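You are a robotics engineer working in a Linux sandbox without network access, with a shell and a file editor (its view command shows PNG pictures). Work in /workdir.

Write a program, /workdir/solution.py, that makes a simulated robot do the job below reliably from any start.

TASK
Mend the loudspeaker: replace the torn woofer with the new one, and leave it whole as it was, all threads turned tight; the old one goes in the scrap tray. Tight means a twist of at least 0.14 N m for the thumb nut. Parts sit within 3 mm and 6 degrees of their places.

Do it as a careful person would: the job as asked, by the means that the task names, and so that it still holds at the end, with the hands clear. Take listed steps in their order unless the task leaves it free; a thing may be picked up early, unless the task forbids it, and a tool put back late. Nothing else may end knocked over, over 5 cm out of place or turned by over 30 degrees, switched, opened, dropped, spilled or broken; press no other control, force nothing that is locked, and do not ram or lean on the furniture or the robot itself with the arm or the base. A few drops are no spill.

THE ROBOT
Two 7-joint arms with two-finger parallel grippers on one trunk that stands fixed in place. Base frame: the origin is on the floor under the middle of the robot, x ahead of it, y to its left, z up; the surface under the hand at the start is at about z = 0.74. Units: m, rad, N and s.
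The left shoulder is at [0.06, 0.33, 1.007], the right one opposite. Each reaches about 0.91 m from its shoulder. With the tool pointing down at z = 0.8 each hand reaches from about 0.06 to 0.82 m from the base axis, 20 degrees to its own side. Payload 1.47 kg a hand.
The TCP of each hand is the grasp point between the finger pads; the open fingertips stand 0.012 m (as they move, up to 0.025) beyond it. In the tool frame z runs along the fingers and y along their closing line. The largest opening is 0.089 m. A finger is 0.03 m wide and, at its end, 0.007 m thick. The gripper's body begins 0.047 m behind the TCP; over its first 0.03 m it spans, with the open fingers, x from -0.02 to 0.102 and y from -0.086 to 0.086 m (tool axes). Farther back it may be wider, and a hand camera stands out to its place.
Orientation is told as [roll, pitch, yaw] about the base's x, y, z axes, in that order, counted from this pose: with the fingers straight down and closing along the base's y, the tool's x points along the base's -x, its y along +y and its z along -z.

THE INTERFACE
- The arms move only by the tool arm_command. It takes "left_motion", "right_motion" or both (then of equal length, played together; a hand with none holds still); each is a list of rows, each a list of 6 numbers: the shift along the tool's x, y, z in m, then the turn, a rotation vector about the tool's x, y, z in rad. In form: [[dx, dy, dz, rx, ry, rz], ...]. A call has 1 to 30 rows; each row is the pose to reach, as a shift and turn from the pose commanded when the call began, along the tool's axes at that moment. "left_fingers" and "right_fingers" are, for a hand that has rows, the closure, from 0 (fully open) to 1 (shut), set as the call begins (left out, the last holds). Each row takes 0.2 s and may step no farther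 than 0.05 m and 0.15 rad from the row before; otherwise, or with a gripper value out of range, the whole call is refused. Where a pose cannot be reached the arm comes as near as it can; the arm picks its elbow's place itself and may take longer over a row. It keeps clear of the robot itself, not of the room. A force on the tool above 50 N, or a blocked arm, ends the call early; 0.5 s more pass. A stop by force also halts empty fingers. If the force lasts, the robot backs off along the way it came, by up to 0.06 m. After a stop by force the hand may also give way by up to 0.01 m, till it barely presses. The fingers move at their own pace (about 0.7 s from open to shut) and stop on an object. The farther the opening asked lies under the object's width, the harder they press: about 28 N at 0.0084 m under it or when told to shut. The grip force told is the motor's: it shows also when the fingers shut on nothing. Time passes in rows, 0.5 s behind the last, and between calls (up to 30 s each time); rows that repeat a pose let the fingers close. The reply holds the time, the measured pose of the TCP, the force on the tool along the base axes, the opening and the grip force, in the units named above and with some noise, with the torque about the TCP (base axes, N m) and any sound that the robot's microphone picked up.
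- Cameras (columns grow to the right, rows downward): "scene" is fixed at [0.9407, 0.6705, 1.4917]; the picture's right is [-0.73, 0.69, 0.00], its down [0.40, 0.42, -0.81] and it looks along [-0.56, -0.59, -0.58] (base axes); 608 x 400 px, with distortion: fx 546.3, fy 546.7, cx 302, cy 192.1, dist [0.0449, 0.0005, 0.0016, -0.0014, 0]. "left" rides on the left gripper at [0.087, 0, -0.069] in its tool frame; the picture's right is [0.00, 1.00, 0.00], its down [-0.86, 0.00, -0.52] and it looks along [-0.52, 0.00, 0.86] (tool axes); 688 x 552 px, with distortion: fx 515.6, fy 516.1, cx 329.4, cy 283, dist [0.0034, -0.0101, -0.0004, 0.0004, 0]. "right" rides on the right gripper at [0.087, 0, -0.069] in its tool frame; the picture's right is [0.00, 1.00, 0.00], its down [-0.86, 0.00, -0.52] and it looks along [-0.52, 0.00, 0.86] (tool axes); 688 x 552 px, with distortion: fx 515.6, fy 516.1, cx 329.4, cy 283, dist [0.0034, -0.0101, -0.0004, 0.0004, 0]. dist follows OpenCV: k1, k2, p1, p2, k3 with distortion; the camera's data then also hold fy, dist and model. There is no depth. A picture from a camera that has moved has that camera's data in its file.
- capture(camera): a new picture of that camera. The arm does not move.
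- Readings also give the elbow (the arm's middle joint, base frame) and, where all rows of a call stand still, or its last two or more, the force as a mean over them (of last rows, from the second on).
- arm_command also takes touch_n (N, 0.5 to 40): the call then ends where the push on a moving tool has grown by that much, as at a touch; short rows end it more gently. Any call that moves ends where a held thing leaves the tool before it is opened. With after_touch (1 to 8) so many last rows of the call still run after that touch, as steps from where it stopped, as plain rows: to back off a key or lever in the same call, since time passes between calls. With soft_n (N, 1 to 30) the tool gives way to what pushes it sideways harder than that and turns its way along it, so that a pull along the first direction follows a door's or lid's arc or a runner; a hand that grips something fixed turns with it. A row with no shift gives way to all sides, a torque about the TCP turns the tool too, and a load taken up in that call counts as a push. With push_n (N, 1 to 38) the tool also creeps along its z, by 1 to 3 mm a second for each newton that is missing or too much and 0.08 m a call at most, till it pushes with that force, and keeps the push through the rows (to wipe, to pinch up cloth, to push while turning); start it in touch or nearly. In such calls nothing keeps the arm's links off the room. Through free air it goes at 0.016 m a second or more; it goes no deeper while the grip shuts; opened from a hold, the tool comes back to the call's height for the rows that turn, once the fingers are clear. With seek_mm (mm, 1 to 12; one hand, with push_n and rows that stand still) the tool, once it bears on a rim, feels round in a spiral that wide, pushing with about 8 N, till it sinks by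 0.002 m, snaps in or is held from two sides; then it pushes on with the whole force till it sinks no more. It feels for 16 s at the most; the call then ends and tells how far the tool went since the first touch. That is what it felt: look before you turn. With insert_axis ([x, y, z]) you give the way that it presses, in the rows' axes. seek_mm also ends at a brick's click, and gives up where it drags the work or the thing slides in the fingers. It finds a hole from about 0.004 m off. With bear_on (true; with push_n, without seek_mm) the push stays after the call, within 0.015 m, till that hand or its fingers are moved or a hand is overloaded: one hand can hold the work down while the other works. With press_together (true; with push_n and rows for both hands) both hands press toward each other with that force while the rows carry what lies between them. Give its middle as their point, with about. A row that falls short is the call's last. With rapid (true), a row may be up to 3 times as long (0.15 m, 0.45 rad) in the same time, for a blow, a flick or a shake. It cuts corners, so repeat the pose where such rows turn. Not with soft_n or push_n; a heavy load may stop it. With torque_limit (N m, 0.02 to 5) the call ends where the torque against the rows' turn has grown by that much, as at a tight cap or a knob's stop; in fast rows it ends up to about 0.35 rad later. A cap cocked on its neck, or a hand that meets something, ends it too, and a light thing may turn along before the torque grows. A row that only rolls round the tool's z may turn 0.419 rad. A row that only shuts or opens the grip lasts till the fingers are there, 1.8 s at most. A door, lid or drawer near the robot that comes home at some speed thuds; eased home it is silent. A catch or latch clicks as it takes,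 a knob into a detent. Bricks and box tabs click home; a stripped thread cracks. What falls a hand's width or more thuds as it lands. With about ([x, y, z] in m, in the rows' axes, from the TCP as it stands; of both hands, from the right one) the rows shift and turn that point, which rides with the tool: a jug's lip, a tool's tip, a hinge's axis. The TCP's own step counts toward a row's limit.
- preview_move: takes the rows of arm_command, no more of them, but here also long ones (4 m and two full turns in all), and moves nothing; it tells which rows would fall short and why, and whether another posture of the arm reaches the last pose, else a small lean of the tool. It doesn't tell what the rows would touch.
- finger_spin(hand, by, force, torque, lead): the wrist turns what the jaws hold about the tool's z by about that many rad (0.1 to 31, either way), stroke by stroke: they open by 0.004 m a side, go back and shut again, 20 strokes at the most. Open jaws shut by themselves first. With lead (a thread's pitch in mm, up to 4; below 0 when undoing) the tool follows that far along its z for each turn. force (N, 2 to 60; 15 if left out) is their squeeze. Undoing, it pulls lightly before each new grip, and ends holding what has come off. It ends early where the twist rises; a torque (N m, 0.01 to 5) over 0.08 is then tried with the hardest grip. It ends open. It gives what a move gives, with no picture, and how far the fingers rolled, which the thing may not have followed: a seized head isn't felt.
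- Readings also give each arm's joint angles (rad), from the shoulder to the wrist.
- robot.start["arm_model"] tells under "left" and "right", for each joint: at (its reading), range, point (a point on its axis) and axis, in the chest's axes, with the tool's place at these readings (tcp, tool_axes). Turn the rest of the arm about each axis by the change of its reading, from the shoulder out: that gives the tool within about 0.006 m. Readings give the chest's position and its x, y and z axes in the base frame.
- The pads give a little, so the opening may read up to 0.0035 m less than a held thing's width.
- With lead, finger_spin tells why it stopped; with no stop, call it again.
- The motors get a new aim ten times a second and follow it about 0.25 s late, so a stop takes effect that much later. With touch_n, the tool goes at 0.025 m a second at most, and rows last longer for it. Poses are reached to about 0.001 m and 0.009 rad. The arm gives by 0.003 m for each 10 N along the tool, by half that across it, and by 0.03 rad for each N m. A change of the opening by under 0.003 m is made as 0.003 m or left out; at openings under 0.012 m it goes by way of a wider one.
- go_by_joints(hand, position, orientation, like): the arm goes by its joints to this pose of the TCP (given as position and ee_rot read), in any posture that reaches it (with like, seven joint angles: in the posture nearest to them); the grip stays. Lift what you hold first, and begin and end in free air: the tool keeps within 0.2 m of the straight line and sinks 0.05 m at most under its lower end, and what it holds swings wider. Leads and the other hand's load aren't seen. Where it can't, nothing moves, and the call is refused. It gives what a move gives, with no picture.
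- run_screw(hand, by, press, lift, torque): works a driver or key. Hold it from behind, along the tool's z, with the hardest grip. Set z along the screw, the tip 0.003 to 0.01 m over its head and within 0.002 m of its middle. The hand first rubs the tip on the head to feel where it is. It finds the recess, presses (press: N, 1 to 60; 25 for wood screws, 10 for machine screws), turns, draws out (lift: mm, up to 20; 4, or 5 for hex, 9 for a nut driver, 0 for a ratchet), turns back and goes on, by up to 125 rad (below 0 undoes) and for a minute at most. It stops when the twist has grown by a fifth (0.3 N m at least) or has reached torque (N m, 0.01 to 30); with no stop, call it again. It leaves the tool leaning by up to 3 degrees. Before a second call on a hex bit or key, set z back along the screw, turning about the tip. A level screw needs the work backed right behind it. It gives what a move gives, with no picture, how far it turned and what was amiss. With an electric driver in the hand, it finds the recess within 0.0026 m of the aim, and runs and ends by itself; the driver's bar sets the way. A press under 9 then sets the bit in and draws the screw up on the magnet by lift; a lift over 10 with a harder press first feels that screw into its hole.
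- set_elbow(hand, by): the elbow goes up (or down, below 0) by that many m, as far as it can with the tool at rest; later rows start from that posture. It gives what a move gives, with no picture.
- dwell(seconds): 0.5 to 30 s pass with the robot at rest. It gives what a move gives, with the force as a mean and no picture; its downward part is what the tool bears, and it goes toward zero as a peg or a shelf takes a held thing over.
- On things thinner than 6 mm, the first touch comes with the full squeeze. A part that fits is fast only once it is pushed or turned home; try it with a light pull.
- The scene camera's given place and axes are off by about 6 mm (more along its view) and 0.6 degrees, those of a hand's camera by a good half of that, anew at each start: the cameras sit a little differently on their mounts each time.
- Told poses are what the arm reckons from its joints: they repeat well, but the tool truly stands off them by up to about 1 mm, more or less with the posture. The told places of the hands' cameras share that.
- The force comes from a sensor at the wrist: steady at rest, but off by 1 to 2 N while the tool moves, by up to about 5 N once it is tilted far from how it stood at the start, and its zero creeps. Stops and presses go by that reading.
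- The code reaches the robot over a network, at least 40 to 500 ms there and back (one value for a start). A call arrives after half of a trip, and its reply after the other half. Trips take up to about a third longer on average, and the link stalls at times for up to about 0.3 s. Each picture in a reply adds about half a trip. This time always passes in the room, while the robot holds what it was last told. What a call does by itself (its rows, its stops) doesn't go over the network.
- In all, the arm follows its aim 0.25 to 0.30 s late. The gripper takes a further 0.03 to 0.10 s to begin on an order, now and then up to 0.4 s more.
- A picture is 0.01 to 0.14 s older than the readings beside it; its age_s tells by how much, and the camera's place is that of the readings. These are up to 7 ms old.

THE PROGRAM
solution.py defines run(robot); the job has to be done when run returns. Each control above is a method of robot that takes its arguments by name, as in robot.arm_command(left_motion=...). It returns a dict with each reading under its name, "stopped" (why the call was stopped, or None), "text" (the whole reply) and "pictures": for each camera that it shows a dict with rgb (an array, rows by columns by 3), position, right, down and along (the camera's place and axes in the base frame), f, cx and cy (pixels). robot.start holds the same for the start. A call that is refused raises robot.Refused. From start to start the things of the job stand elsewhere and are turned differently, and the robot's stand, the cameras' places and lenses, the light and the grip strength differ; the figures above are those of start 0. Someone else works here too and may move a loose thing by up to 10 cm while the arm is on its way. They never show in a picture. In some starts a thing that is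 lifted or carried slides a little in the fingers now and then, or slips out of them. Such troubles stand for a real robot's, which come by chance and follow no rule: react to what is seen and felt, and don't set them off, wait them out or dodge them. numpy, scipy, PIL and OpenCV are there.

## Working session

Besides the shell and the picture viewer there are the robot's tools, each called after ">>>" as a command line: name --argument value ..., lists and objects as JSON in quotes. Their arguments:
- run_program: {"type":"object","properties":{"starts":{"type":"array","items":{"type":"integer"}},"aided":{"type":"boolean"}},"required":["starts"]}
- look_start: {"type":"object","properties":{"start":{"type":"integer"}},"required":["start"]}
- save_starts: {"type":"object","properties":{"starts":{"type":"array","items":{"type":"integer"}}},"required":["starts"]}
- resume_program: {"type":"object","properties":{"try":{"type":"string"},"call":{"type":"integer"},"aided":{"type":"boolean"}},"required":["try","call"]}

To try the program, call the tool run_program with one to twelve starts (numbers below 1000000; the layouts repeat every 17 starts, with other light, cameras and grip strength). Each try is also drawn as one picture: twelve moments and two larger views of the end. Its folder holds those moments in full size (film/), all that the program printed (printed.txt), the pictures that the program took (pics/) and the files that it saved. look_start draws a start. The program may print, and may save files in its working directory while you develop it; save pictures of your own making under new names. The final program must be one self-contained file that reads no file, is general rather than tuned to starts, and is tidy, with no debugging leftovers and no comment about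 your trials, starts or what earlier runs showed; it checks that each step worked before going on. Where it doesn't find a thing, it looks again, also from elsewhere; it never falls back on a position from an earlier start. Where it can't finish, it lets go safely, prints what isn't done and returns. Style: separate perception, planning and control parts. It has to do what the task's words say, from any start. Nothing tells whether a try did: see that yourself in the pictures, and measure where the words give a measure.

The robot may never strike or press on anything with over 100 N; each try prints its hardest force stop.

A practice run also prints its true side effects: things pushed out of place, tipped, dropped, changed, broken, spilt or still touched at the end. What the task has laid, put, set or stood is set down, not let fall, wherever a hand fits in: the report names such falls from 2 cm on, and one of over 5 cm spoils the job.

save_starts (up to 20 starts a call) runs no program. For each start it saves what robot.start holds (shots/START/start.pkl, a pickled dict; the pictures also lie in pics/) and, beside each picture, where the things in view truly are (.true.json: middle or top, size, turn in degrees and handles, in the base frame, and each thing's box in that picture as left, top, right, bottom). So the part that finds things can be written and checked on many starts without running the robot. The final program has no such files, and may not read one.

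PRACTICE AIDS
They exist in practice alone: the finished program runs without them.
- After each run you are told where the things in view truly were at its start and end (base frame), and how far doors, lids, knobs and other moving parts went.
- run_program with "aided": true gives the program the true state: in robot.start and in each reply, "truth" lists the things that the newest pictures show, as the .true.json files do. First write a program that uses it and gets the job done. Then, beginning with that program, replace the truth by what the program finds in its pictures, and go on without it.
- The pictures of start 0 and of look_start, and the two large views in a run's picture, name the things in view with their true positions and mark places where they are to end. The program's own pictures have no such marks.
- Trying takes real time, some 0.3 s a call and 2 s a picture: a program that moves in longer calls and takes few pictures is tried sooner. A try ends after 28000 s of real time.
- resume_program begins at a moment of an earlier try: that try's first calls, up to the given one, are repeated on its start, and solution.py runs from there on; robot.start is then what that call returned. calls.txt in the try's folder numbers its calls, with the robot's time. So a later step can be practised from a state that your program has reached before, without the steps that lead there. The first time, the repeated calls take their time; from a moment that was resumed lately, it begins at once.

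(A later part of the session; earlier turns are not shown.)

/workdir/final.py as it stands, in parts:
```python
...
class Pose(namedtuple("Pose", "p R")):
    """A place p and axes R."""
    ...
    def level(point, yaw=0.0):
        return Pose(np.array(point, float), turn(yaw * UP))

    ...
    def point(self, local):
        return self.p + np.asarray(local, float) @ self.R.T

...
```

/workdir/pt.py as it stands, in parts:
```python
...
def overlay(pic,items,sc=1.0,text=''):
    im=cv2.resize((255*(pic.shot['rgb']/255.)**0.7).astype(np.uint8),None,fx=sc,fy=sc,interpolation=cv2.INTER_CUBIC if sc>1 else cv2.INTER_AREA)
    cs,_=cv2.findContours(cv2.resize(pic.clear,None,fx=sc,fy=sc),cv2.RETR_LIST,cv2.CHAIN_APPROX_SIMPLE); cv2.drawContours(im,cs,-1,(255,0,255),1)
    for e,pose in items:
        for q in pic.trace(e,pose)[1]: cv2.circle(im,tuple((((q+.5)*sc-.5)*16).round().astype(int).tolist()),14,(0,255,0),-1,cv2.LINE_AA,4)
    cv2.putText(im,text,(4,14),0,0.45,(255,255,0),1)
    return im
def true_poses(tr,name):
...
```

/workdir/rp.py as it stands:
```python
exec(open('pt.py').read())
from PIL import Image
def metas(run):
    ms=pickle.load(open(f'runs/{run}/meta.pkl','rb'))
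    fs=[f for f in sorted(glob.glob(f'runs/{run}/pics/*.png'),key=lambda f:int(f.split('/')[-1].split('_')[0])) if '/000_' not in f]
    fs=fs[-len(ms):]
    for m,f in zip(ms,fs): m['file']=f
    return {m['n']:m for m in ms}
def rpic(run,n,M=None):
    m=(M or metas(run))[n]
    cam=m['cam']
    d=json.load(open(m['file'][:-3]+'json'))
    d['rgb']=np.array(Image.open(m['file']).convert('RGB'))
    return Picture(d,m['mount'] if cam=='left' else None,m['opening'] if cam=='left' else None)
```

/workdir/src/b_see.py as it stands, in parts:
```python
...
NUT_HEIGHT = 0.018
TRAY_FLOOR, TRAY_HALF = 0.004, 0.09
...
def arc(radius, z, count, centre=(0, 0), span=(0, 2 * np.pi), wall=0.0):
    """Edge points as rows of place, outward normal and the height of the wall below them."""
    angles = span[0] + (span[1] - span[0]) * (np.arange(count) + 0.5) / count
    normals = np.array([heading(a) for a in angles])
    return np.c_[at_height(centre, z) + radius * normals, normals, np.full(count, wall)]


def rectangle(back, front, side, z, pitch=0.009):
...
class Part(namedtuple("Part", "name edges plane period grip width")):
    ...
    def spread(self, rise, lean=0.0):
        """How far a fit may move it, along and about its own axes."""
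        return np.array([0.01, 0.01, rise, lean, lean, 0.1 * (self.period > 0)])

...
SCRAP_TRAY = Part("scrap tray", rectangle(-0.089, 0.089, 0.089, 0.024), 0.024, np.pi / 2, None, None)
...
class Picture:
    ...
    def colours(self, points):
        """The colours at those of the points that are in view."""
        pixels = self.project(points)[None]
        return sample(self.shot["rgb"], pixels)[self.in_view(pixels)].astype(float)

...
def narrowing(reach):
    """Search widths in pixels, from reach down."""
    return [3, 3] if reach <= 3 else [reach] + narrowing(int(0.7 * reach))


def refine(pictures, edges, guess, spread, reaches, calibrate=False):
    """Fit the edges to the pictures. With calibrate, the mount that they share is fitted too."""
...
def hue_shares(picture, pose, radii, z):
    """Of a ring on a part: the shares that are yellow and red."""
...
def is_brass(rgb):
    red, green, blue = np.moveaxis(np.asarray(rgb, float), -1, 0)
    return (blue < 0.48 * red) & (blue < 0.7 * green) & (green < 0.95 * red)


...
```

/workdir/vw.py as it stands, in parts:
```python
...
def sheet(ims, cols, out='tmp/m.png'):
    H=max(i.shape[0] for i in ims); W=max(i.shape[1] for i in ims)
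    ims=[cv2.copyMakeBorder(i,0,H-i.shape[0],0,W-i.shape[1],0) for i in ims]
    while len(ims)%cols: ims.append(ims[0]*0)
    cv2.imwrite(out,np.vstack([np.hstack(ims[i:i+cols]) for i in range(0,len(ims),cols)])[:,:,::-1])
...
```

>>> run_program --starts '[59,60,61,62,63,64,65,67,100,102,104,106]' --aided true

```text
start 59: the program ran to its end; ended at 1250 s after 690 calls; force stops 0; side effects: none; picture: runs/032_start59/film.png
truly, at the start (base frame, m): speaker cabinet middle [0.65, 0.033, 0.807], turned -71.0 degrees; new woofer middle [0.489, 0.369, 0.781], turned -109.0 degrees; wire guard middle [0.639, 0.066, 0.884], turned -71.0 degrees; thumb nut middle [0.657, 0.014, 0.877], turned -71.0 degrees; thumb nut middle [0.677, 0.12, 0.877], turned -71.0 degrees; thumb nut middle [0.575, 0.084, 0.877], turned -71.0 degrees; torn woofer middle [0.639, 0.066, 0.843], turned -71.0 degrees; scrap tray top [0.412, -0.243, 0.744], turned -87.0 degrees; scrap tray middle [0.412, -0.243, 0.752], turned -87.0 degrees
truly, at the end (base frame, m): speaker cabinet middle [0.65, 0.033, 0.807], turned -71.0 degrees; new woofer middle [0.638, 0.066, 0.843], turned -71.0 degrees; wire guard middle [0.638, 0.066, 0.884], turned -71.0 degrees; thumb nut middle [0.656, 0.014, 0.877], turned 73.0 degrees; thumb nut middle [0.677, 0.12, 0.877], turned 152.0 degrees; thumb nut middle [0.574, 0.084, 0.877], turned -112.0 degrees; torn woofer middle [0.418, -0.251, 0.781], turned -60.0 degrees; scrap tray top [0.412, -0.243, 0.744], turned -87.0 degrees; scrap tray middle [0.412, -0.243, 0.752], turned -87.0 degrees
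The loudspeaker is mended and the torn woofer is in the scrap tray.

start 60: the program ran to its end; ended at 1809 s after 863 calls; force stops 0; side effects: none; picture: runs/032_start60/film.png
truly, at the start (base frame, m): speaker cabinet middle [0.479, 0.065, 0.807], turned -115.0 degrees; new woofer middle [0.441, 0.366, 0.781], turned -85.0 degrees; wire guard middle [0.493, 0.097, 0.884], turned -115.0 degrees; thumb nut middle [0.47, 0.047, 0.877], turned -115.0 degrees; thumb nut middle [0.559, 0.109, 0.877], turned -115.0 degrees; thumb nut middle [0.461, 0.154, 0.877], turned -115.0 degrees; torn woofer middle [0.493, 0.097, 0.843], turned -115.0 degrees; scrap tray top [0.425, -0.256, 0.744], turned -85.0 degrees; blue spares tray middle [0.44, 0.373, 0.746], turned -85.0 degrees; scrap tray middle [0.425, -0.256, 0.752], turned -85.0 degrees
truly, at the end (base frame, m): speaker cabinet middle [0.477, 0.065, 0.807], turned -115.0 degrees; new woofer middle [0.492, 0.097, 0.843], turned -115.0 degrees; wire guard middle [0.492, 0.097, 0.884], turned -115.0 degrees; thumb nut middle [0.469, 0.046, 0.877], turned 102.0 degrees; thumb nut middle [0.557, 0.109, 0.877], turned -143.0 degrees; thumb nut middle [0.459, 0.154, 0.877], turned 37.0 degrees; torn woofer middle [0.418, -0.255, 0.781], turned 180.0 degrees; scrap tray top [0.425, -0.256, 0.744], turned -85.0 degrees; scrap tray middle [0.425, -0.256, 0.752], turned -85.0 degrees
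Trouble: the scrap tray is nowhere to be seen.
Trouble: the scrap tray is nowhere to be seen.
Trouble: the scrap tray is nowhere to be seen.
Trouble: the scrap tray is nowhere to be seen.
Trouble: the scrap tray is nowhere to be seen.
The loudspeaker is mended and the torn woofer is in the scrap tray.

start 61: the program ran to its end; ended at 1272 s after 678 calls; force stops 0; side effects: none; picture: runs/032_start61/film.png
truly, at the start (base frame, m): speaker cabinet middle [0.376, 0.075, 0.807], turned -60.0 degrees; new woofer middle [0.355, 0.341, 0.781], turned -102.0 degrees; wire guard middle [0.359, 0.105, 0.884], turned -60.0 degrees; thumb nut middle [0.386, 0.057, 0.877], turned -60.0 degrees; thumb nut middle [0.387, 0.165, 0.877], turned -60.0 degrees; thumb nut middle [0.293, 0.112, 0.877], turned -60.0 degrees; torn woofer middle [0.359, 0.105, 0.843], turned -60.0 degrees; scrap tray top [0.364, -0.213, 0.744], turned -87.0 degrees; scrap tray middle [0.364, -0.213, 0.752], turned -87.0 degrees; blue spares tray middle [0.357, 0.348, 0.746], turned -102.0 degrees
truly, at the end (base frame, m): speaker cabinet middle [0.376, 0.075, 0.807], turned -60.0 degrees; new woofer middle [0.359, 0.104, 0.843], turned -60.0 degrees; wire guard middle [0.358, 0.106, 0.884], turned -60.0 degrees; thumb nut middle [0.386, 0.057, 0.877], turned 6.0 degrees; thumb nut middle [0.386, 0.165, 0.877], turned 90.0 degrees; thumb nut middle [0.292, 0.112, 0.877], turned 28.0 degrees; torn woofer middle [0.367, -0.218, 0.781], turned -60.0 degrees; scrap tray middle [0.364, -0.213, 0.752], turned -87.0 degrees
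The loudspeaker is mended and the torn woofer is in the scrap tray.

start 62: the program ran to its end; ended at 1349 s after 676 calls; force stops 0; side effects: none; picture: runs/032_start62/film.png
truly, at the start (base frame, m): speaker cabinet middle [0.593, 0.15, 0.807], turned -108.0 degrees; new woofer middle [0.522, 0.446, 0.781], turned -99.0 degrees; wire guard middle [0.604, 0.184, 0.884], turned -108.0 degrees; thumb nut middle [0.587, 0.131, 0.877], turned -108.0 degrees; thumb nut middle [0.667, 0.203, 0.877], turned -108.0 degrees; thumb nut middle [0.564, 0.237, 0.877], turned -108.0 degrees; torn woofer middle [0.604, 0.184, 0.843], turned -108.0 degrees; scrap tray top [0.558, -0.136, 0.744], turned -86.0 degrees; scrap tray middle [0.558, -0.136, 0.752], turned -86.0 degrees; blue spares tray middle [0.523, 0.453, 0.746], turned -99.0 degrees
truly, at the end (base frame, m): speaker cabinet middle [0.593, 0.151, 0.807], turned -108.0 degrees; new woofer middle [0.604, 0.184, 0.843], turned -108.0 degrees; wire guard middle [0.603, 0.184, 0.884], turned -108.0 degrees; thumb nut middle [0.586, 0.131, 0.877], turned -91.0 degrees; thumb nut middle [0.667, 0.204, 0.877], turned -143.0 degrees; thumb nut middle [0.564, 0.237, 0.877], turned -126.0 degrees; torn woofer middle [0.552, -0.137, 0.781], turned -165.0 degrees; scrap tray top [0.558, -0.136, 0.744], turned -86.0 degrees
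The loudspeaker is mended and the torn woofer is in the scrap tray.

start 63: the program ran to its end; ended at 1451 s after 711 calls; force stops 0; side effects: none; picture: runs/032_start63/film.png
truly, at the start (base frame, m): speaker cabinet middle [0.605, 0.027, 0.807], turned -108.0 degrees; new woofer middle [0.455, 0.317, 0.781], turned -109.0 degrees; wire guard middle [0.616, 0.06, 0.884], turned -108.0 degrees; thumb nut middle [0.599, 0.008, 0.877], turned -108.0 degrees; thumb nut middle [0.679, 0.08, 0.877], turned -108.0 degrees; thumb nut middle [0.577, 0.114, 0.877], turned -108.0 degrees; torn woofer middle [0.616, 0.06, 0.843], turned -108.0 degrees; scrap tray top [0.5, -0.247, 0.744], turned -92.0 degrees; scrap tray middle [0.5, -0.247, 0.752], turned -92.0 degrees; blue spares tray middle [0.457, 0.324, 0.746], turned -109.0 degrees
truly, at the end (base frame, m): speaker cabinet middle [0.605, 0.027, 0.807], turned -108.0 degrees; new woofer middle [0.616, 0.06, 0.843], turned -108.0 degrees; wire guard middle [0.616, 0.061, 0.884], turned -108.0 degrees; thumb nut middle [0.599, 0.008, 0.877], turned 96.0 degrees; thumb nut middle [0.679, 0.08, 0.877], turned -131.0 degrees; thumb nut middle [0.577, 0.114, 0.877], turned -59.0 degrees; torn woofer middle [0.492, -0.247, 0.781], turned -170.0 degrees; scrap tray top [0.5, -0.247, 0.744], turned -92.0 degrees
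The loudspeaker is mended and the torn woofer is in the scrap tray.

start 64: the program ran to its end; ended at 1349 s after 702 calls; force stops 0; side effects: none; picture: runs/032_start64/film.png
truly, at the start (base frame, m): speaker cabinet middle [0.613, 0.03, 0.807], turned -84.0 degrees; new woofer middle [0.538, 0.304, 0.781], turned -64.0 degrees; wire guard middle [0.609, 0.065, 0.884], turned -84.0 degrees; thumb nut middle [0.615, 0.01, 0.877], turned -84.0 degrees; thumb nut middle [0.658, 0.109, 0.877], turned -84.0 degrees; thumb nut middle [0.551, 0.097, 0.877], turned -84.0 degrees; torn woofer middle [0.609, 0.065, 0.843], turned -84.0 degrees; scrap tray top [0.646, -0.276, 0.744], turned -105.0 degrees; blue spares tray middle [0.535, 0.31, 0.746], turned -64.0 degrees
truly, at the end (base frame, m): speaker cabinet middle [0.612, 0.03, 0.807], turned -84.0 degrees; new woofer middle [0.609, 0.065, 0.843], turned -84.0 degrees; wire guard middle [0.608, 0.066, 0.884], turned -84.0 degrees; thumb nut middle [0.614, 0.01, 0.877], turned 135.0 degrees; thumb nut middle [0.658, 0.109, 0.877], turned -132.0 degrees; thumb nut middle [0.551, 0.097, 0.877], turned -36.0 degrees; torn woofer middle [0.649, -0.28, 0.781], turned -45.0 degrees; scrap tray top [0.646, -0.276, 0.744], turned -105.0 degrees
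Trouble: the guard is no longer where it was.
The loudspeaker is mended and the torn woofer is in the scrap tray.

start 65: the program ran to its end; ended at 1266 s after 711 calls; force stops 0; side effects: none; picture: runs/032_start65/film.png
truly, at the start (base frame, m): speaker cabinet middle [0.573, 0.146, 0.807], turned -69.0 degrees; new woofer middle [0.441, 0.467, 0.781], turned -70.0 degrees; wire guard middle [0.561, 0.179, 0.884], turned -69.0 degrees; thumb nut middle [0.58, 0.127, 0.877], turned -69.0 degrees; thumb nut middle [0.598, 0.234, 0.877], turned -69.0 degrees; thumb nut middle [0.496, 0.196, 0.877], turned -69.0 degrees; torn woofer middle [0.561, 0.179, 0.843], turned -69.0 degrees; scrap tray top [0.43, -0.188, 0.744], turned -101.0 degrees; scrap tray middle [0.43, -0.188, 0.752], turned -101.0 degrees; blue spares tray middle [0.438, 0.474, 0.746], turned -70.0 degrees
truly, at the end (base frame, m): speaker cabinet middle [0.573, 0.146, 0.807], turned -69.0 degrees; new woofer middle [0.561, 0.179, 0.843], turned -70.0 degrees; wire guard middle [0.56, 0.179, 0.884], turned -69.0 degrees; thumb nut middle [0.58, 0.127, 0.877], turned 118.0 degrees; thumb nut middle [0.597, 0.234, 0.877], turned -73.0 degrees; thumb nut middle [0.496, 0.196, 0.877], turned -30.0 degrees; torn woofer middle [0.434, -0.193, 0.781], turned -55.0 degrees
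The loudspeaker is mended and the torn woofer is in the scrap tray.

start 67: the program ran to its end; ended at 1306 s after 683 calls; force stops 0; side effects: none; picture: runs/032_start67/film.png
truly, at the start (base frame, m): speaker cabinet middle [0.529, 0.131, 0.807], turned -92.0 degrees; new woofer middle [0.463, 0.379, 0.781], turned -71.0 degrees; wire guard middle [0.531, 0.166, 0.884], turned -92.0 degrees; thumb nut middle [0.528, 0.111, 0.877], turned -92.0 degrees; thumb nut middle [0.586, 0.202, 0.877], turned -92.0 degrees; thumb nut middle [0.478, 0.207, 0.877], turned -92.0 degrees; torn woofer middle [0.531, 0.166, 0.843], turned -92.0 degrees; scrap tray top [0.575, -0.179, 0.744], turned -88.0 degrees; blue spares tray middle [0.461, 0.386, 0.746], turned -71.0 degrees
truly, at the end (base frame, m): speaker cabinet middle [0.529, 0.131, 0.807], turned -92.0 degrees; new woofer middle [0.53, 0.166, 0.843], turned -92.0 degrees; wire guard middle [0.53, 0.167, 0.884], turned -92.0 degrees; thumb nut middle [0.528, 0.111, 0.877], turned 28.0 degrees; thumb nut middle [0.586, 0.202, 0.877], turned -109.0 degrees; thumb nut middle [0.478, 0.206, 0.877], turned -116.0 degrees; torn woofer middle [0.568, -0.179, 0.781], turned -166.0 degrees; scrap tray top [0.575, -0.179, 0.744], turned -88.0 degrees
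The loudspeaker is mended and the torn woofer is in the scrap tray.

start 100: the program ran to its end; ended at 1404 s after 731 calls; force stops 0; side effects: none; picture: runs/032_start100/film.png
truly, at the start (base frame, m): speaker cabinet middle [0.684, 0.224, 0.807], turned -136.0 degrees; new woofer middle [0.48, 0.474, 0.781], turned -88.0 degrees; wire guard middle [0.709, 0.248, 0.884], turned -136.0 degrees; thumb nut middle [0.67, 0.21, 0.877], turned -136.0 degrees; thumb nut middle [0.775, 0.236, 0.877], turned -136.0 degrees; thumb nut middle [0.699, 0.314, 0.877], turned -136.0 degrees; torn woofer middle [0.709, 0.248, 0.843], turned -136.0 degrees; scrap tray top [0.579, -0.061, 0.744], turned -58.0 degrees; scrap tray middle [0.579, -0.061, 0.752], turned -58.0 degrees; blue spares tray middle [0.48, 0.481, 0.746], turned -88.0 degrees
truly, at the end (base frame, m): speaker cabinet middle [0.66, 0.229, 0.807], turned -131.0 degrees; new woofer middle [0.683, 0.255, 0.843], turned -132.0 degrees; wire guard middle [0.684, 0.255, 0.884], turned -132.0 degrees; thumb nut middle [0.646, 0.214, 0.877], turned -163.0 degrees; thumb nut middle [0.749, 0.248, 0.877], turned -71.0 degrees; thumb nut middle [0.668, 0.32, 0.877], turned 97.0 degrees; torn woofer middle [0.574, -0.062, 0.781], turned -155.0 degrees; scrap tray top [0.579, -0.061, 0.744], turned -58.0 degrees
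The loudspeaker is mended and the torn woofer is in the scrap tray.

start 102: the program ran to its end; ended at 1384 s after 727 calls; force stops 0; side effects: none; picture: runs/032_start102/film.png
truly, at the start (base frame, m): speaker cabinet middle [0.627, 0.128, 0.807], turned -78.0 degrees; new woofer middle [0.425, 0.396, 0.781], turned -119.0 degrees; wire guard middle [0.62, 0.162, 0.884], turned -78.0 degrees; thumb nut middle [0.632, 0.108, 0.877], turned -78.0 degrees; thumb nut middle [0.664, 0.211, 0.877], turned -78.0 degrees; thumb nut middle [0.559, 0.188, 0.877], turned -78.0 degrees; torn woofer middle [0.62, 0.162, 0.843], turned -78.0 degrees; scrap tray top [0.516, -0.178, 0.744], turned -69.0 degrees; blue spares tray middle [0.429, 0.402, 0.746], turned -119.0 degrees; scrap tray middle [0.516, -0.178, 0.752], turned -69.0 degrees
truly, at the end (base frame, m): speaker cabinet middle [0.627, 0.128, 0.807], turned -78.0 degrees; new woofer middle [0.621, 0.163, 0.843], turned -77.0 degrees; wire guard middle [0.619, 0.163, 0.884], turned -78.0 degrees; thumb nut middle [0.632, 0.108, 0.877], turned -27.0 degrees; thumb nut middle [0.664, 0.212, 0.877], turned -84.0 degrees; thumb nut middle [0.559, 0.188, 0.877], turned -27.0 degrees; torn woofer middle [0.51, -0.176, 0.781], turned -170.0 degrees; scrap tray top [0.516, -0.178, 0.744], turned -69.0 degrees
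Trouble: the guard is no longer where it was.
The loudspeaker is mended and the torn woofer is in the scrap tray.

start 104: the program ran to its end; ended at 1296 s after 694 calls; force stops 0; side effects: none; picture: runs/032_start104/film.png
truly, at the start (base frame, m): speaker cabinet middle [0.527, 0.183, 0.807], turned -103.0 degrees; new woofer middle [0.572, 0.431, 0.781], turned -90.0 degrees; wire guard middle [0.535, 0.217, 0.884], turned -103.0 degrees; thumb nut middle [0.522, 0.163, 0.877], turned -103.0 degrees; thumb nut middle [0.596, 0.242, 0.877], turned -103.0 degrees; thumb nut middle [0.491, 0.267, 0.877], turned -103.0 degrees; torn woofer middle [0.535, 0.217, 0.843], turned -103.0 degrees; scrap tray top [0.542, -0.094, 0.744], turned -79.0 degrees; scrap tray middle [0.542, -0.094, 0.752], turned -79.0 degrees
truly, at the end (base frame, m): speaker cabinet middle [0.527, 0.183, 0.807], turned -103.0 degrees; new woofer middle [0.535, 0.216, 0.843], turned -103.0 degrees; wire guard middle [0.535, 0.218, 0.884], turned -103.0 degrees; thumb nut middle [0.522, 0.163, 0.877], turned -29.0 degrees; thumb nut middle [0.596, 0.242, 0.877], turned -148.0 degrees; thumb nut middle [0.49, 0.267, 0.877], turned 50.0 degrees; torn woofer middle [0.537, -0.095, 0.781], turned -160.0 degrees; scrap tray top [0.542, -0.094, 0.744], turned -79.0 degrees
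The loudspeaker is mended and the torn woofer is in the scrap tray.

start 106: the program ran to its end; ended at 1223 s after 682 calls; force stops 0; side effects: none; picture: runs/032_start106/film.png
truly, at the start (base frame, m): speaker cabinet middle [0.506, 0.171, 0.807], turned -113.0 degrees; new woofer middle [0.507, 0.42, 0.781], turned -96.0 degrees; wire guard middle [0.52, 0.203, 0.884], turned -113.0 degrees; thumb nut middle [0.498, 0.152, 0.877], turned -113.0 degrees; thumb nut middle [0.585, 0.217, 0.877], turned -113.0 degrees; thumb nut middle [0.485, 0.259, 0.877], turned -113.0 degrees; torn woofer middle [0.52, 0.203, 0.843], turned -113.0 degrees; scrap tray top [0.541, -0.144, 0.744], turned -113.0 degrees; scrap tray middle [0.541, -0.144, 0.752], turned -113.0 degrees
truly, at the end (base frame, m): speaker cabinet middle [0.506, 0.171, 0.807], turned -113.0 degrees; new woofer middle [0.52, 0.202, 0.843], turned -113.0 degrees; wire guard middle [0.52, 0.204, 0.884], turned -113.0 degrees; thumb nut middle [0.498, 0.152, 0.877], turned -80.0 degrees; thumb nut middle [0.584, 0.217, 0.877], turned -161.0 degrees; thumb nut middle [0.485, 0.259, 0.877], turned -91.0 degrees; torn woofer middle [0.535, -0.146, 0.781], turned -165.0 degrees; scrap tray top [0.541, -0.144, 0.744], turned -113.0 degrees
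The loudspeaker is mended and the torn woofer is in the scrap tray.
```

```bash
cd /workdir; grep -n "== STEP\|TROUBLE\|recognise ('scrap" runs/032_start60/log.txt | cut -c1-170 | head -70
```

```text
3:== STEP get_ready []
35:   # recognise ('scrap tray', 'p [ 0.4251 -0.2547  0.7378] y 4.9 tilt 0.0 | err mm [ 0.1  1.3 -2.2] true yaw -85.0 tilt 0', 0.97)
36:== STEP draw_near []
47:== STEP take_off_nut [0]
143:== STEP take_off_nut [1]
227:== STEP take_off_nut [2]
336:== STEP take_off_guard []
381:== STEP scrap_woofer []
387:   # recognise ('scrap tray', 'p [ 0.425  -0.2547  0.7376] y 5.0 tilt 0.0 | err mm [ 0.   1.3 -2.4] true yaw -85.0 tilt 0', 0.97)
425:   # recognise ('scrap tray', '[(array([ 0.425, -0.256,  0.74 ]), -85.0, 0)]', None)
439:   # recognise ('scrap tray', '[(array([ 0.425, -0.256,  0.74 ]), -85.0, 0)]', None)
450:TROUBLE 361 the scrap tray is nowhere to be seen
456:   # recognise ('scrap tray', '[(array([ 0.425, -0.256,  0.74 ]), -85.0, 0)]', None)
469:   # recognise ('scrap tray', '[(array([ 0.425, -0.256,  0.74 ]), -85.0, 0)]', None)
480:TROUBLE 387 the scrap tray is nowhere to be seen
486:   # recognise ('scrap tray', '[(array([ 0.425, -0.256,  0.74 ]), -85.0, 0)]', None)
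500:   # recognise ('scrap tray', '[(array([ 0.425, -0.256,  0.74 ]), -85.0, 0)]', None)
511:   # recognise ('scrap tray', '[(array([ 0.425, -0.256,  0.74 ]), -85.0, 0)]', None)
516:TROUBLE 418 the scrap tray is nowhere to be seen
522:   # recognise ('scrap tray', '[(array([ 0.425, -0.256,  0.74 ]), -85.0, 0)]', None)
535:   # recognise ('scrap tray', '[(array([ 0.425, -0.256,  0.74 ]), -85.0, 0)]', None)
546:TROUBLE 444 the scrap tray is nowhere to be seen
552:   # recognise ('scrap tray', '[(array([ 0.425, -0.256,  0.74 ]), -85.0, 0)]', None)
565:   # recognise ('scrap tray', 'p [ 0.4257 -0.2613  0.7365] y 5.0 tilt 0.0 | err mm [ 0.7 -5.3 -3.5] true yaw -85.0 tilt 0', 0.7)
567:== STEP fit ['new woofer', 0.0]
621:== STEP fit ['guard', 0.004]
674:== STEP put_on_nut [0]
791:== STEP put_on_nut [1]
924:== STEP put_on_nut [2]
1046:== STEP scrap_woofer []
1052:   # recognise ('scrap tray', '[(array([ 0.425, -0.256,  0.74 ]), -85.0, 0)]', None)
1065:   # recognise ('scrap tray', '[(array([ 0.425, -0.256,  0.74 ]), -85.0, 0)]', None)
1076:   # recognise ('scrap tray', '[(array([ 0.425, -0.256,  0.74 ]), -85.0, 0)]', None)
1081:TROUBLE 846 the scrap tray is nowhere to be seen
1087:   # recognise ('scrap tray', '[(array([ 0.425, -0.256,  0.74 ]), -85.0, 0)]', None)
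1100:   # recognise ('scrap tray', 'p [ 0.425  -0.2549  0.7376] y 5.0 tilt 0.0 | err mm [-0.   1.1 -2.4] true yaw -85.0 tilt 0', 0.95)
```

```bash
cd /workdir; cat > tmp/u5.py <<'EOF'
exec(open('rp.py').read())
run='032_start60'; M=metas(run); ims=[]; 
ns=[n for n,m in M.items() if 330<n<350 and 'two_views' in m['where']][:4]; print(ns)
for n in ns:
    p=rpic(run,n,M); g=Pose.level([0.425,-0.2547,0.7376],np.radians(5))
    s=refine([p],SCRAP_TRAY.edges,g,SCRAP_TRAY.spread(0.004),narrowing(6))
    print(n,M[n]['where'],s.agreement,s.share,hue_shares(p,s.pose,(0.06,0.075),TRAY_FLOOR), [round(hue_shares(p,s.pose,(r,),0.012)[1],2) for r in (0.05,0.06,0.07,0.08,0.085)])
    ims.append(overlay(p,[(SCRAP_TRAY.edges,s.pose),(np.vstack([arc(r,TRAY_FLOOR,24) for r in (0.06,0.075)]),s.pose)],0.9,str(n)))
sheet(ims,2)
EOF
python3 tmp/u5.py
```

```text
[336, 338, 349]
336 scrap_woofer>find>two_views>view 0.9300439835419068 1.0 (np.float64(0.0), np.float64(0.375)) [np.float64(0.12), np.float64(0.29), np.float64(0.5), np.float64(0.42), np.float64(0.54)]
338 scrap_woofer>find>two_views>view 0.991184066341107 1.0 (np.float64(0.0), np.float64(0.3333333333333333)) [np.float64(0.12), np.float64(0.25), np.float64(0.46), np.float64(0.42), np.float64(0.62)]
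349 scrap_woofer>find>two_views>view 0.9806900228795962 0.9868421052631579 (np.float64(0.0), np.float64(0.2916666666666667)) [np.float64(0.04), np.float64(0.17), np.float64(0.33), np.float64(0.42), np.float64(0.54)]
```

View /workdir/tmp/m.png

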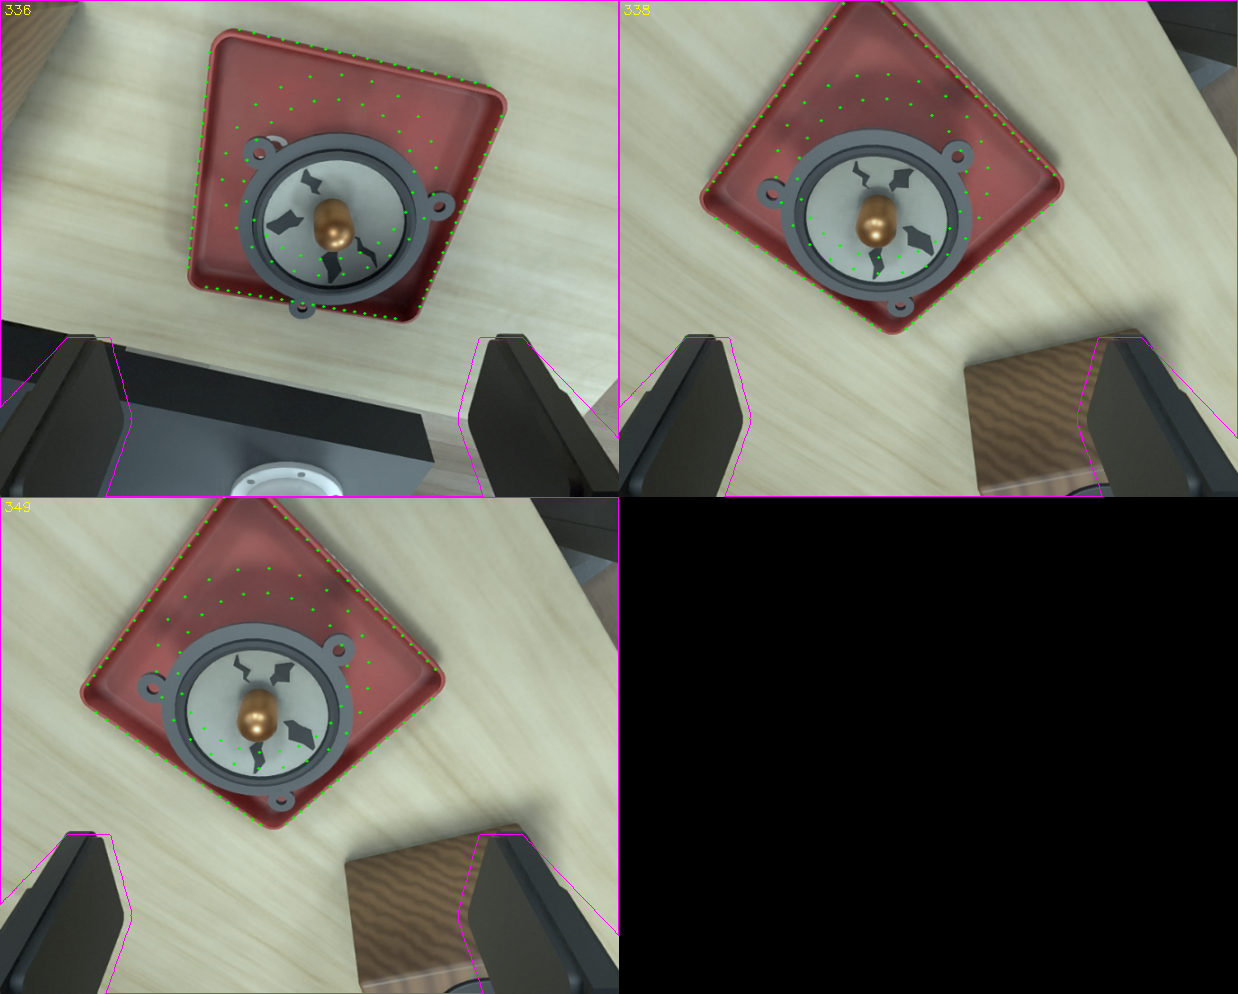

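```bash
cd /workdir; cat > tmp/u6.py <<'EOF'
exec(open('rp.py').read())
import os
SQ=rectangle(-0.08,0.08,0.08,0.012)[:,:3]
def q(v): return np.percentile(v,[0,10,50,90,100]).round(2) if len(v) else None
def redshare(rgb,k): r,g,b=rgb.T; return np.mean((g<k*r)&(b>0.7*g))
tot={}
for run in sorted(os.listdir('runs')):
    if run[:3] not in sys.argv[1:]: continue
    M=metas(run); o={}
    for k,(n,m) in enumerate(M.items()):
        if not('view' in m['where'] or m['cam']=='scene') or not m['truth']: continue
        if 'put_on_nut' in m['where'] or 'take_off_nut' in m['where']:
            if k%5: continue
        p=rpic(run,n,M)
        for name in ('scrap tray','blue spares tray','new woofer','torn woofer','thumb nut'):
            for pose,tilt in true_poses(m['truth'],name)[:3]:
                if tilt>3 or (m['cam']=='scene' and 'tray' not in name): continue
                if 'tray' in name:
                    rgb=p.colours(pose.point(SQ))
                    if len(rgb)>0.9*len(SQ): o.setdefault(name,[]).append([redshare(rgb,k) for k in (0.5,0.6,0.7,0.8)])
                elif 'woofer' in name:
                    if 'find' not in m['where']: continue
                    rgb=p.colours(pose.point(np.vstack([arc(r,0,24)[:,:3] for r in (0.03,0.037)])))
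                    if len(rgb)>44 and np.linalg.norm(p.told.p-pose.p)<0.37: r,g,b=np.median(rgb,0); o.setdefault(name,[]).append([hue_shares(p,pose,(0.03,0.037),0)[0],b/g,g/r])
                elif 'nut' in m['where']:
                    top=p.colours(pose.point(arc(0.007,NUT_HEIGHT,24)[:,:3]))
                    if len(top)==24 and np.linalg.norm(p.told.p-pose.p)<0.3: r,g,b=np.median(top,0); o.setdefault(name,[]).append([(is_brass(top)|((top[:,0]>245)&(top[:,2]<235))).mean(),b/r,b/g,g/r])
    for k,v in o.items(): tot.setdefault(k,[]).extend(v)
    f=lambda k,c,fn: '%.2f'%fn(np.array(o[k])[:,c]) if k in o else '-'
    print(run,'tray',[f('scrap tray',c,np.median) for c in range(4)],'new',f('new woofer',0,np.median),f('new woofer',1,np.median),f('new woofer',2,np.median),'old',f('torn woofer',0,np.max),f('torn woofer',1,np.median),'nut',[f('thumb nut',c,np.median) for c in range(4)],f('thumb nut',0,np.min))
for k,v in tot.items(): print(k,len(v),[q(c) for c in np.array(v).T])
EOF
(python3 tmp/u6.py 009 011 > tmp/a.txt 2>&1 & python3 tmp/u6.py 012 032 > tmp/b.txt 2>&1; wait); cat tmp/a.txt tmp/b.txt | tr -d "'"
```

```text
009_start10 tray [0.97, 0.97, 0.97, 0.97] new 0.73 0.29 0.77 old 0.00 0.86 nut [1.00, 0.21, 0.29, 0.71] 0.67
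009_start13 tray [1.00, 1.00, 1.00, 1.00] new 1.00 0.25 0.82 old 0.00 0.90 nut [1.00, 0.17, 0.25, 0.70] 1.00
009_start14 tray [1.00, 1.00, 1.00, 1.00] new 1.00 0.29 0.80 old 0.00 0.95 nut [1.00, 0.17, 0.26, 0.69] 0.62
009_start17 tray [1.00, 1.00, 1.00, 1.00] new 1.00 0.29 0.83 old 0.00 0.96 nut [1.00, 0.20, 0.28, 0.73] 0.50
009_start18 tray [1.00, 1.00, 1.00, 1.00] new 0.73 0.30 0.82 old 0.00 0.94 nut [1.00, 0.22, 0.30, 0.74] 0.67
009_start2 tray [0.75, 0.76, 0.78, 0.78] new 1.00 0.28 0.79 old 0.00 0.90 nut [1.00, 0.19, 0.27, 0.71] 1.00
009_start20 tray [1.00, 1.00, 1.00, 1.00] new 1.00 0.27 0.77 old 0.00 0.88 nut [1.00, 0.22, 0.30, 0.71] 0.38
009_start25 tray [1.00, 1.00, 1.00, 1.00] new 1.00 0.29 0.81 old 0.00 0.94 nut [1.00, 0.19, 0.26, 0.72] 0.54
009_start29 tray [0.81, 0.81, 0.81, 0.84] new 1.00 0.25 0.77 old 0.00 0.88 nut [1.00, 0.22, 0.30, 0.74] 0.75
009_start32 tray [1.00, 1.00, 1.00, 1.00] new 1.00 0.31 0.81 old 0.00 0.95 nut [1.00, 0.23, 0.32, 0.73] 1.00
009_start33 tray [0.76, 0.81, 0.81, 0.81] new 1.00 0.34 0.87 old 0.00 0.99 nut [1.00, 0.26, 0.33, 0.77] 0.54
009_start7 tray [0.84, 0.84, 0.84, 0.85] new 1.00 0.29 0.83 old 0.00 0.96 nut [1.00, 0.24, 0.32, 0.76] 0.83
011_start10 tray [0.95, 0.95, 0.95, 0.95] new 0.88 0.28 0.76 old 0.00 0.87 nut [1.00, 0.19, 0.28, 0.71] 0.71
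011_start13 tray [0.84, 0.84, 0.85, 0.87] new 1.00 0.27 0.80 old 0.00 0.90 nut [1.00, 0.15, 0.22, 0.69] 1.00
011_start18 tray [1.00, 1.00, 1.00, 1.00] new 0.89 0.30 0.82 old 0.00 0.94 nut [1.00, 0.25, 0.32, 0.76] 0.75
011_start29 tray [0.82, 0.82, 0.82, 0.84] new 0.89 0.26 0.77 old 0.02 0.87 nut [1.00, 0.19, 0.26, 0.72] 1.00
011_start38 tray [1.00, 1.00, 1.00, 1.00] new 1.00 0.30 0.80 old 0.00 0.93 nut [1.00, 0.22, 0.30, 0.74] 0.96
011_start39 tray [0.99, 1.00, 1.00, 1.00] new 0.85 0.28 0.82 old 0.00 0.96 nut [1.00, 0.30, 0.37, 0.81] 0.58
011_start40 tray [0.84, 0.84, 0.94, 1.00] new 1.00 0.31 0.84 old 0.00 1.02 nut [1.00, 0.27, 0.34, 0.79] 1.00
011_start43 tray [0.82, 0.82, 0.82, 0.94] new 1.00 0.28 0.80 old 0.00 0.90 nut [1.00, 0.19, 0.27, 0.71] 0.54
011_start44 tray [0.77, 0.78, 0.79, 0.90] new 0.85 0.35 0.83 old 0.00 1.00 nut [1.00, 0.28, 0.35, 0.79] 0.71
011_start45 tray [0.84, 0.87, 0.88, 0.97] new 1.00 0.29 0.81 old 0.00 0.95 nut [1.00, 0.19, 0.26, 0.72] 0.75
011_start47 tray [0.78, 1.00, 1.00, 1.00] new 1.00 0.32 0.87 old 0.00 1.02 nut [1.00, 0.28, 0.36, 0.79] 0.71
011_start49 tray [1.00, 1.00, 1.00, 1.00] new 1.00 0.29 0.80 old 0.00 1.00 nut [-, -, -, -] -
scrap tray 421 [array([0.5 , 0.74, 0.96, 1.  , 1.  ]), array([0.5 , 0.74, 0.97, 1.  , 1.  ]), array([0.5 , 0.75, 0.97, 1.  , 1.  ]), array([0.5 , 0.75, 0.97, 1.  , 1.  ])]
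blue spares tray 153 [array([0., 0., 0., 0., 0.]), array([0., 0., 0., 0., 0.]), array([0.  , 0.  , 0.  , 0.03, 0.08]), array([0.  , 0.  , 0.  , 0.13, 0.28])]
new woofer 264 [array([0.58, 0.65, 1.  , 1.  , 1.  ]), array([0.19, 0.23, 0.29, 0.38, 0.44]), array([0.74, 0.77, 0.81, 0.86, 0.94])]
torn woofer 290 [array([0.  , 0.  , 0.  , 0.  , 0.02]), array([0.84, 0.87, 0.94, 1.02, 1.1 ]), array([0.88, 0.91, 0.98, 1.05, 1.11])]
thumb nut 256 [array([0.38, 0.83, 1.  , 1.  , 1.  ]), array([0.07, 0.12, 0.22, 0.34, 0.99]), array([0.12, 0.2 , 0.3 , 0.41, 0.99]), array([0.47, 0.6 , 0.74, 0.83, 1.01])]
012_start13 tray [1.00, 1.00, 1.00, 1.00] new 1.00 0.29 0.81 old 0.00 0.89 nut [1.00, 0.18, 0.26, 0.72] 0.42
012_start30 tray [1.00, 1.00, 1.00, 1.00] new 1.00 0.32 0.82 old 0.00 0.96 nut [1.00, 0.22, 0.31, 0.71] 0.50
012_start49 tray [0.97, 0.97, 0.97, 0.97] new 0.70 0.35 0.80 old 0.00 0.99 nut [1.00, 0.26, 0.35, 0.76] 0.92
012_start51 tray [0.76, 0.81, 0.81, 0.94] new 1.00 0.29 0.84 old 0.02 0.94 nut [0.92, 0.27, 0.34, 0.80] 0.71
012_start52 tray [1.00, 1.00, 1.00, 1.00] new 1.00 0.30 0.80 old 0.00 0.94 nut [1.00, 0.23, 0.30, 0.75] 0.96
012_start53 tray [0.96, 0.96, 0.96, 0.96] new 1.00 0.27 0.76 old 0.00 0.89 nut [1.00, 0.21, 0.30, 0.71] 0.96
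012_start54 tray [0.76, 0.78, 0.78, 0.79] new 1.00 0.30 0.82 old 0.00 0.94 nut [1.00, 0.26, 0.34, 0.77] 0.58
012_start55 tray [1.00, 1.00, 1.00, 1.00] new 1.00 0.32 0.82 old 0.00 0.98 nut [1.00, 0.25, 0.33, 0.77] 0.29
012_start56 tray [0.97, 0.97, 0.97, 0.97] new 1.00 0.28 0.81 old 0.00 0.92 nut [1.00, 0.28, 0.34, 0.79] 0.75
012_start57 tray [0.75, 0.75, 0.79, 0.85] new 1.00 0.30 0.82 old 0.00 0.93 nut [1.00, 0.22, 0.30, 0.75] 1.00
012_start58 tray [0.99, 0.99, 0.99, 0.99] new 1.00 0.27 0.78 old 0.00 0.90 nut [1.00, 0.15, 0.23, 0.66] 0.83
012_start66 tray [0.79, 0.90, 0.97, 0.97] new 1.00 0.27 0.79 old 0.00 0.93 nut [1.00, 0.24, 0.32, 0.75] 1.00
032_start100 tray [0.81, 0.81, 0.82, 0.82] new 1.00 0.30 0.81 old 0.00 0.94 nut [1.00, 0.25, 0.33, 0.76] 1.00
032_start102 tray [0.94, 0.97, 0.97, 0.97] new 1.00 0.29 0.79 old 0.00 0.95 nut [1.00, 0.24, 0.33, 0.74] 0.38
032_start104 tray [0.84, 0.85, 0.85, 0.85] new 1.00 0.28 0.79 old 0.00 0.93 nut [1.00, 0.21, 0.29, 0.71] 0.83
032_start106 tray [0.99, 0.99, 0.99, 0.99] new 1.00 0.26 0.79 old 0.00 0.86 nut [1.00, 0.21, 0.28, 0.73] 1.00
032_start59 tray [1.00, 1.00, 1.00, 1.00] new 1.00 0.28 0.79 old 0.00 0.93 nut [1.00, 0.17, 0.25, 0.70] 0.71
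032_start60 tray [0.47, 0.79, 0.81, 0.81] new 0.83 0.32 0.97 old 0.00 0.98 nut [1.00, 0.26, 0.31, 0.87] 0.50
032_start61 tray [0.88, 0.88, 0.90, 0.90] new 0.85 0.35 0.81 old 0.00 0.94 nut [1.00, 0.23, 0.31, 0.74] 0.54
032_start62 tray [1.00, 1.00, 1.00, 1.00] new 1.00 0.30 0.85 old 0.00 0.93 nut [1.00, 0.23, 0.30, 0.77] 1.00
032_start63 tray [0.75, 0.75, 0.76, 0.78] new 1.00 0.28 0.80 old 0.00 0.94 nut [1.00, 0.19, 0.26, 0.70] 0.54
032_start64 tray [1.00, 1.00, 1.00, 1.00] new 1.00 0.29 0.84 old 0.00 0.97 nut [1.00, 0.28, 0.35, 0.77] 0.50
032_start65 tray [0.97, 0.97, 0.97, 0.97] new 1.00 0.30 0.84 old 0.00 0.95 nut [1.00, 0.19, 0.26, 0.74] 0.21
032_start67 tray [0.97, 0.97, 0.97, 0.97] new 1.00 0.30 0.84 old 0.00 0.94 nut [1.00, 0.26, 0.32, 0.80] 0.62
scrap tray 542 [array([0.31, 0.43, 0.79, 1.  , 1.  ]), array([0.51, 0.75, 0.84, 1.  , 1.  ]), array([0.54, 0.75, 0.85, 1.  , 1.  ]), array([0.63, 0.75, 0.88, 1.  , 1.  ])]
blue spares tray 175 [array([0., 0., 0., 0., 0.]), array([0.  , 0.  , 0.  , 0.  , 0.01]), array([0.  , 0.  , 0.  , 0.02, 0.13]), array([0.  , 0.  , 0.  , 0.1 , 0.29])]
new woofer 290 [array([0.58, 0.65, 1.  , 1.  , 1.  ]), array([0.21, 0.24, 0.29, 0.38, 0.43]), array([0.74, 0.78, 0.81, 0.86, 1.05])]
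torn woofer 293 [array([0.  , 0.  , 0.  , 0.  , 0.02]), array([0.84, 0.9 , 0.94, 0.99, 1.04]), array([0.87, 0.94, 0.98, 1.15, 1.18])]
thumb nut 249 [array([0.21, 0.75, 1.  , 1.  , 1.  ]), array([0.07, 0.12, 0.23, 0.37, 0.92]), array([0.16, 0.2 , 0.31, 0.43, 0.92]), array([0.43, 0.59, 0.75, 0.87, 1.02])]
```

```bash
cd /workdir && ls && wc -l src/*.py && grep -n "hue_shares\|is_brass\|looks_like" src/*.py
```

```text
bak
base.py
cam.py
ex1.py
ex2.py
exp.py
final.py
geo.py
lay.py
lg.sh
mk.sh
mock.py
mont.py
pics
pt.py
rp.py
runs
shots
solution.py
src
start0
t1.py
t10.py
t11.py
t12.py
t13.py
t14.py
t15.py
t16.py
t2.py
t3.py
t4.py
t5.py
t6.py
t7.py
t8.py
t9.py
tmp
vw.py
   77 src/a_head.py
  463 src/b_see.py
  236 src/c_plan.py
  118 src/d_arm.py
  389 src/e_bench.py
  316 src/f_job.py
   31 src/y_exp.py
   92 src/z_dev.py
 1722 total
src/b_see.py:304:def hue_shares(picture, pose, radii, z):
src/b_see.py:313:def is_brass(rgb):
src/b_see.py:318:def looks_like(picture, part, pose):
src/b_see.py:324:        return hue_shares(picture, pose, (0.03, 0.037), 0.0)[0] > 0.5
src/b_see.py:326:        return hue_shares(picture, pose, (0.03, 0.037), 0.0)[0] < 0.2
src/b_see.py:328:        return hue_shares(picture, pose, (0.06, 0.075), TRAY_FLOOR)[1] > 0.4
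src/b_see.py:332:        return (is_brass(top) | glare).sum() > 0.5 * len(top)
src/b_see.py:344:    return [s for s in found if looks_like(picture, part, s.pose)]
src/b_see.py:375:    return [s for s in ranked(found) if looks_like(picture, part, s.pose)]
src/b_see.py:393:                    and any(looks_like(picture, part, found.pose) for picture in pictures)):
```

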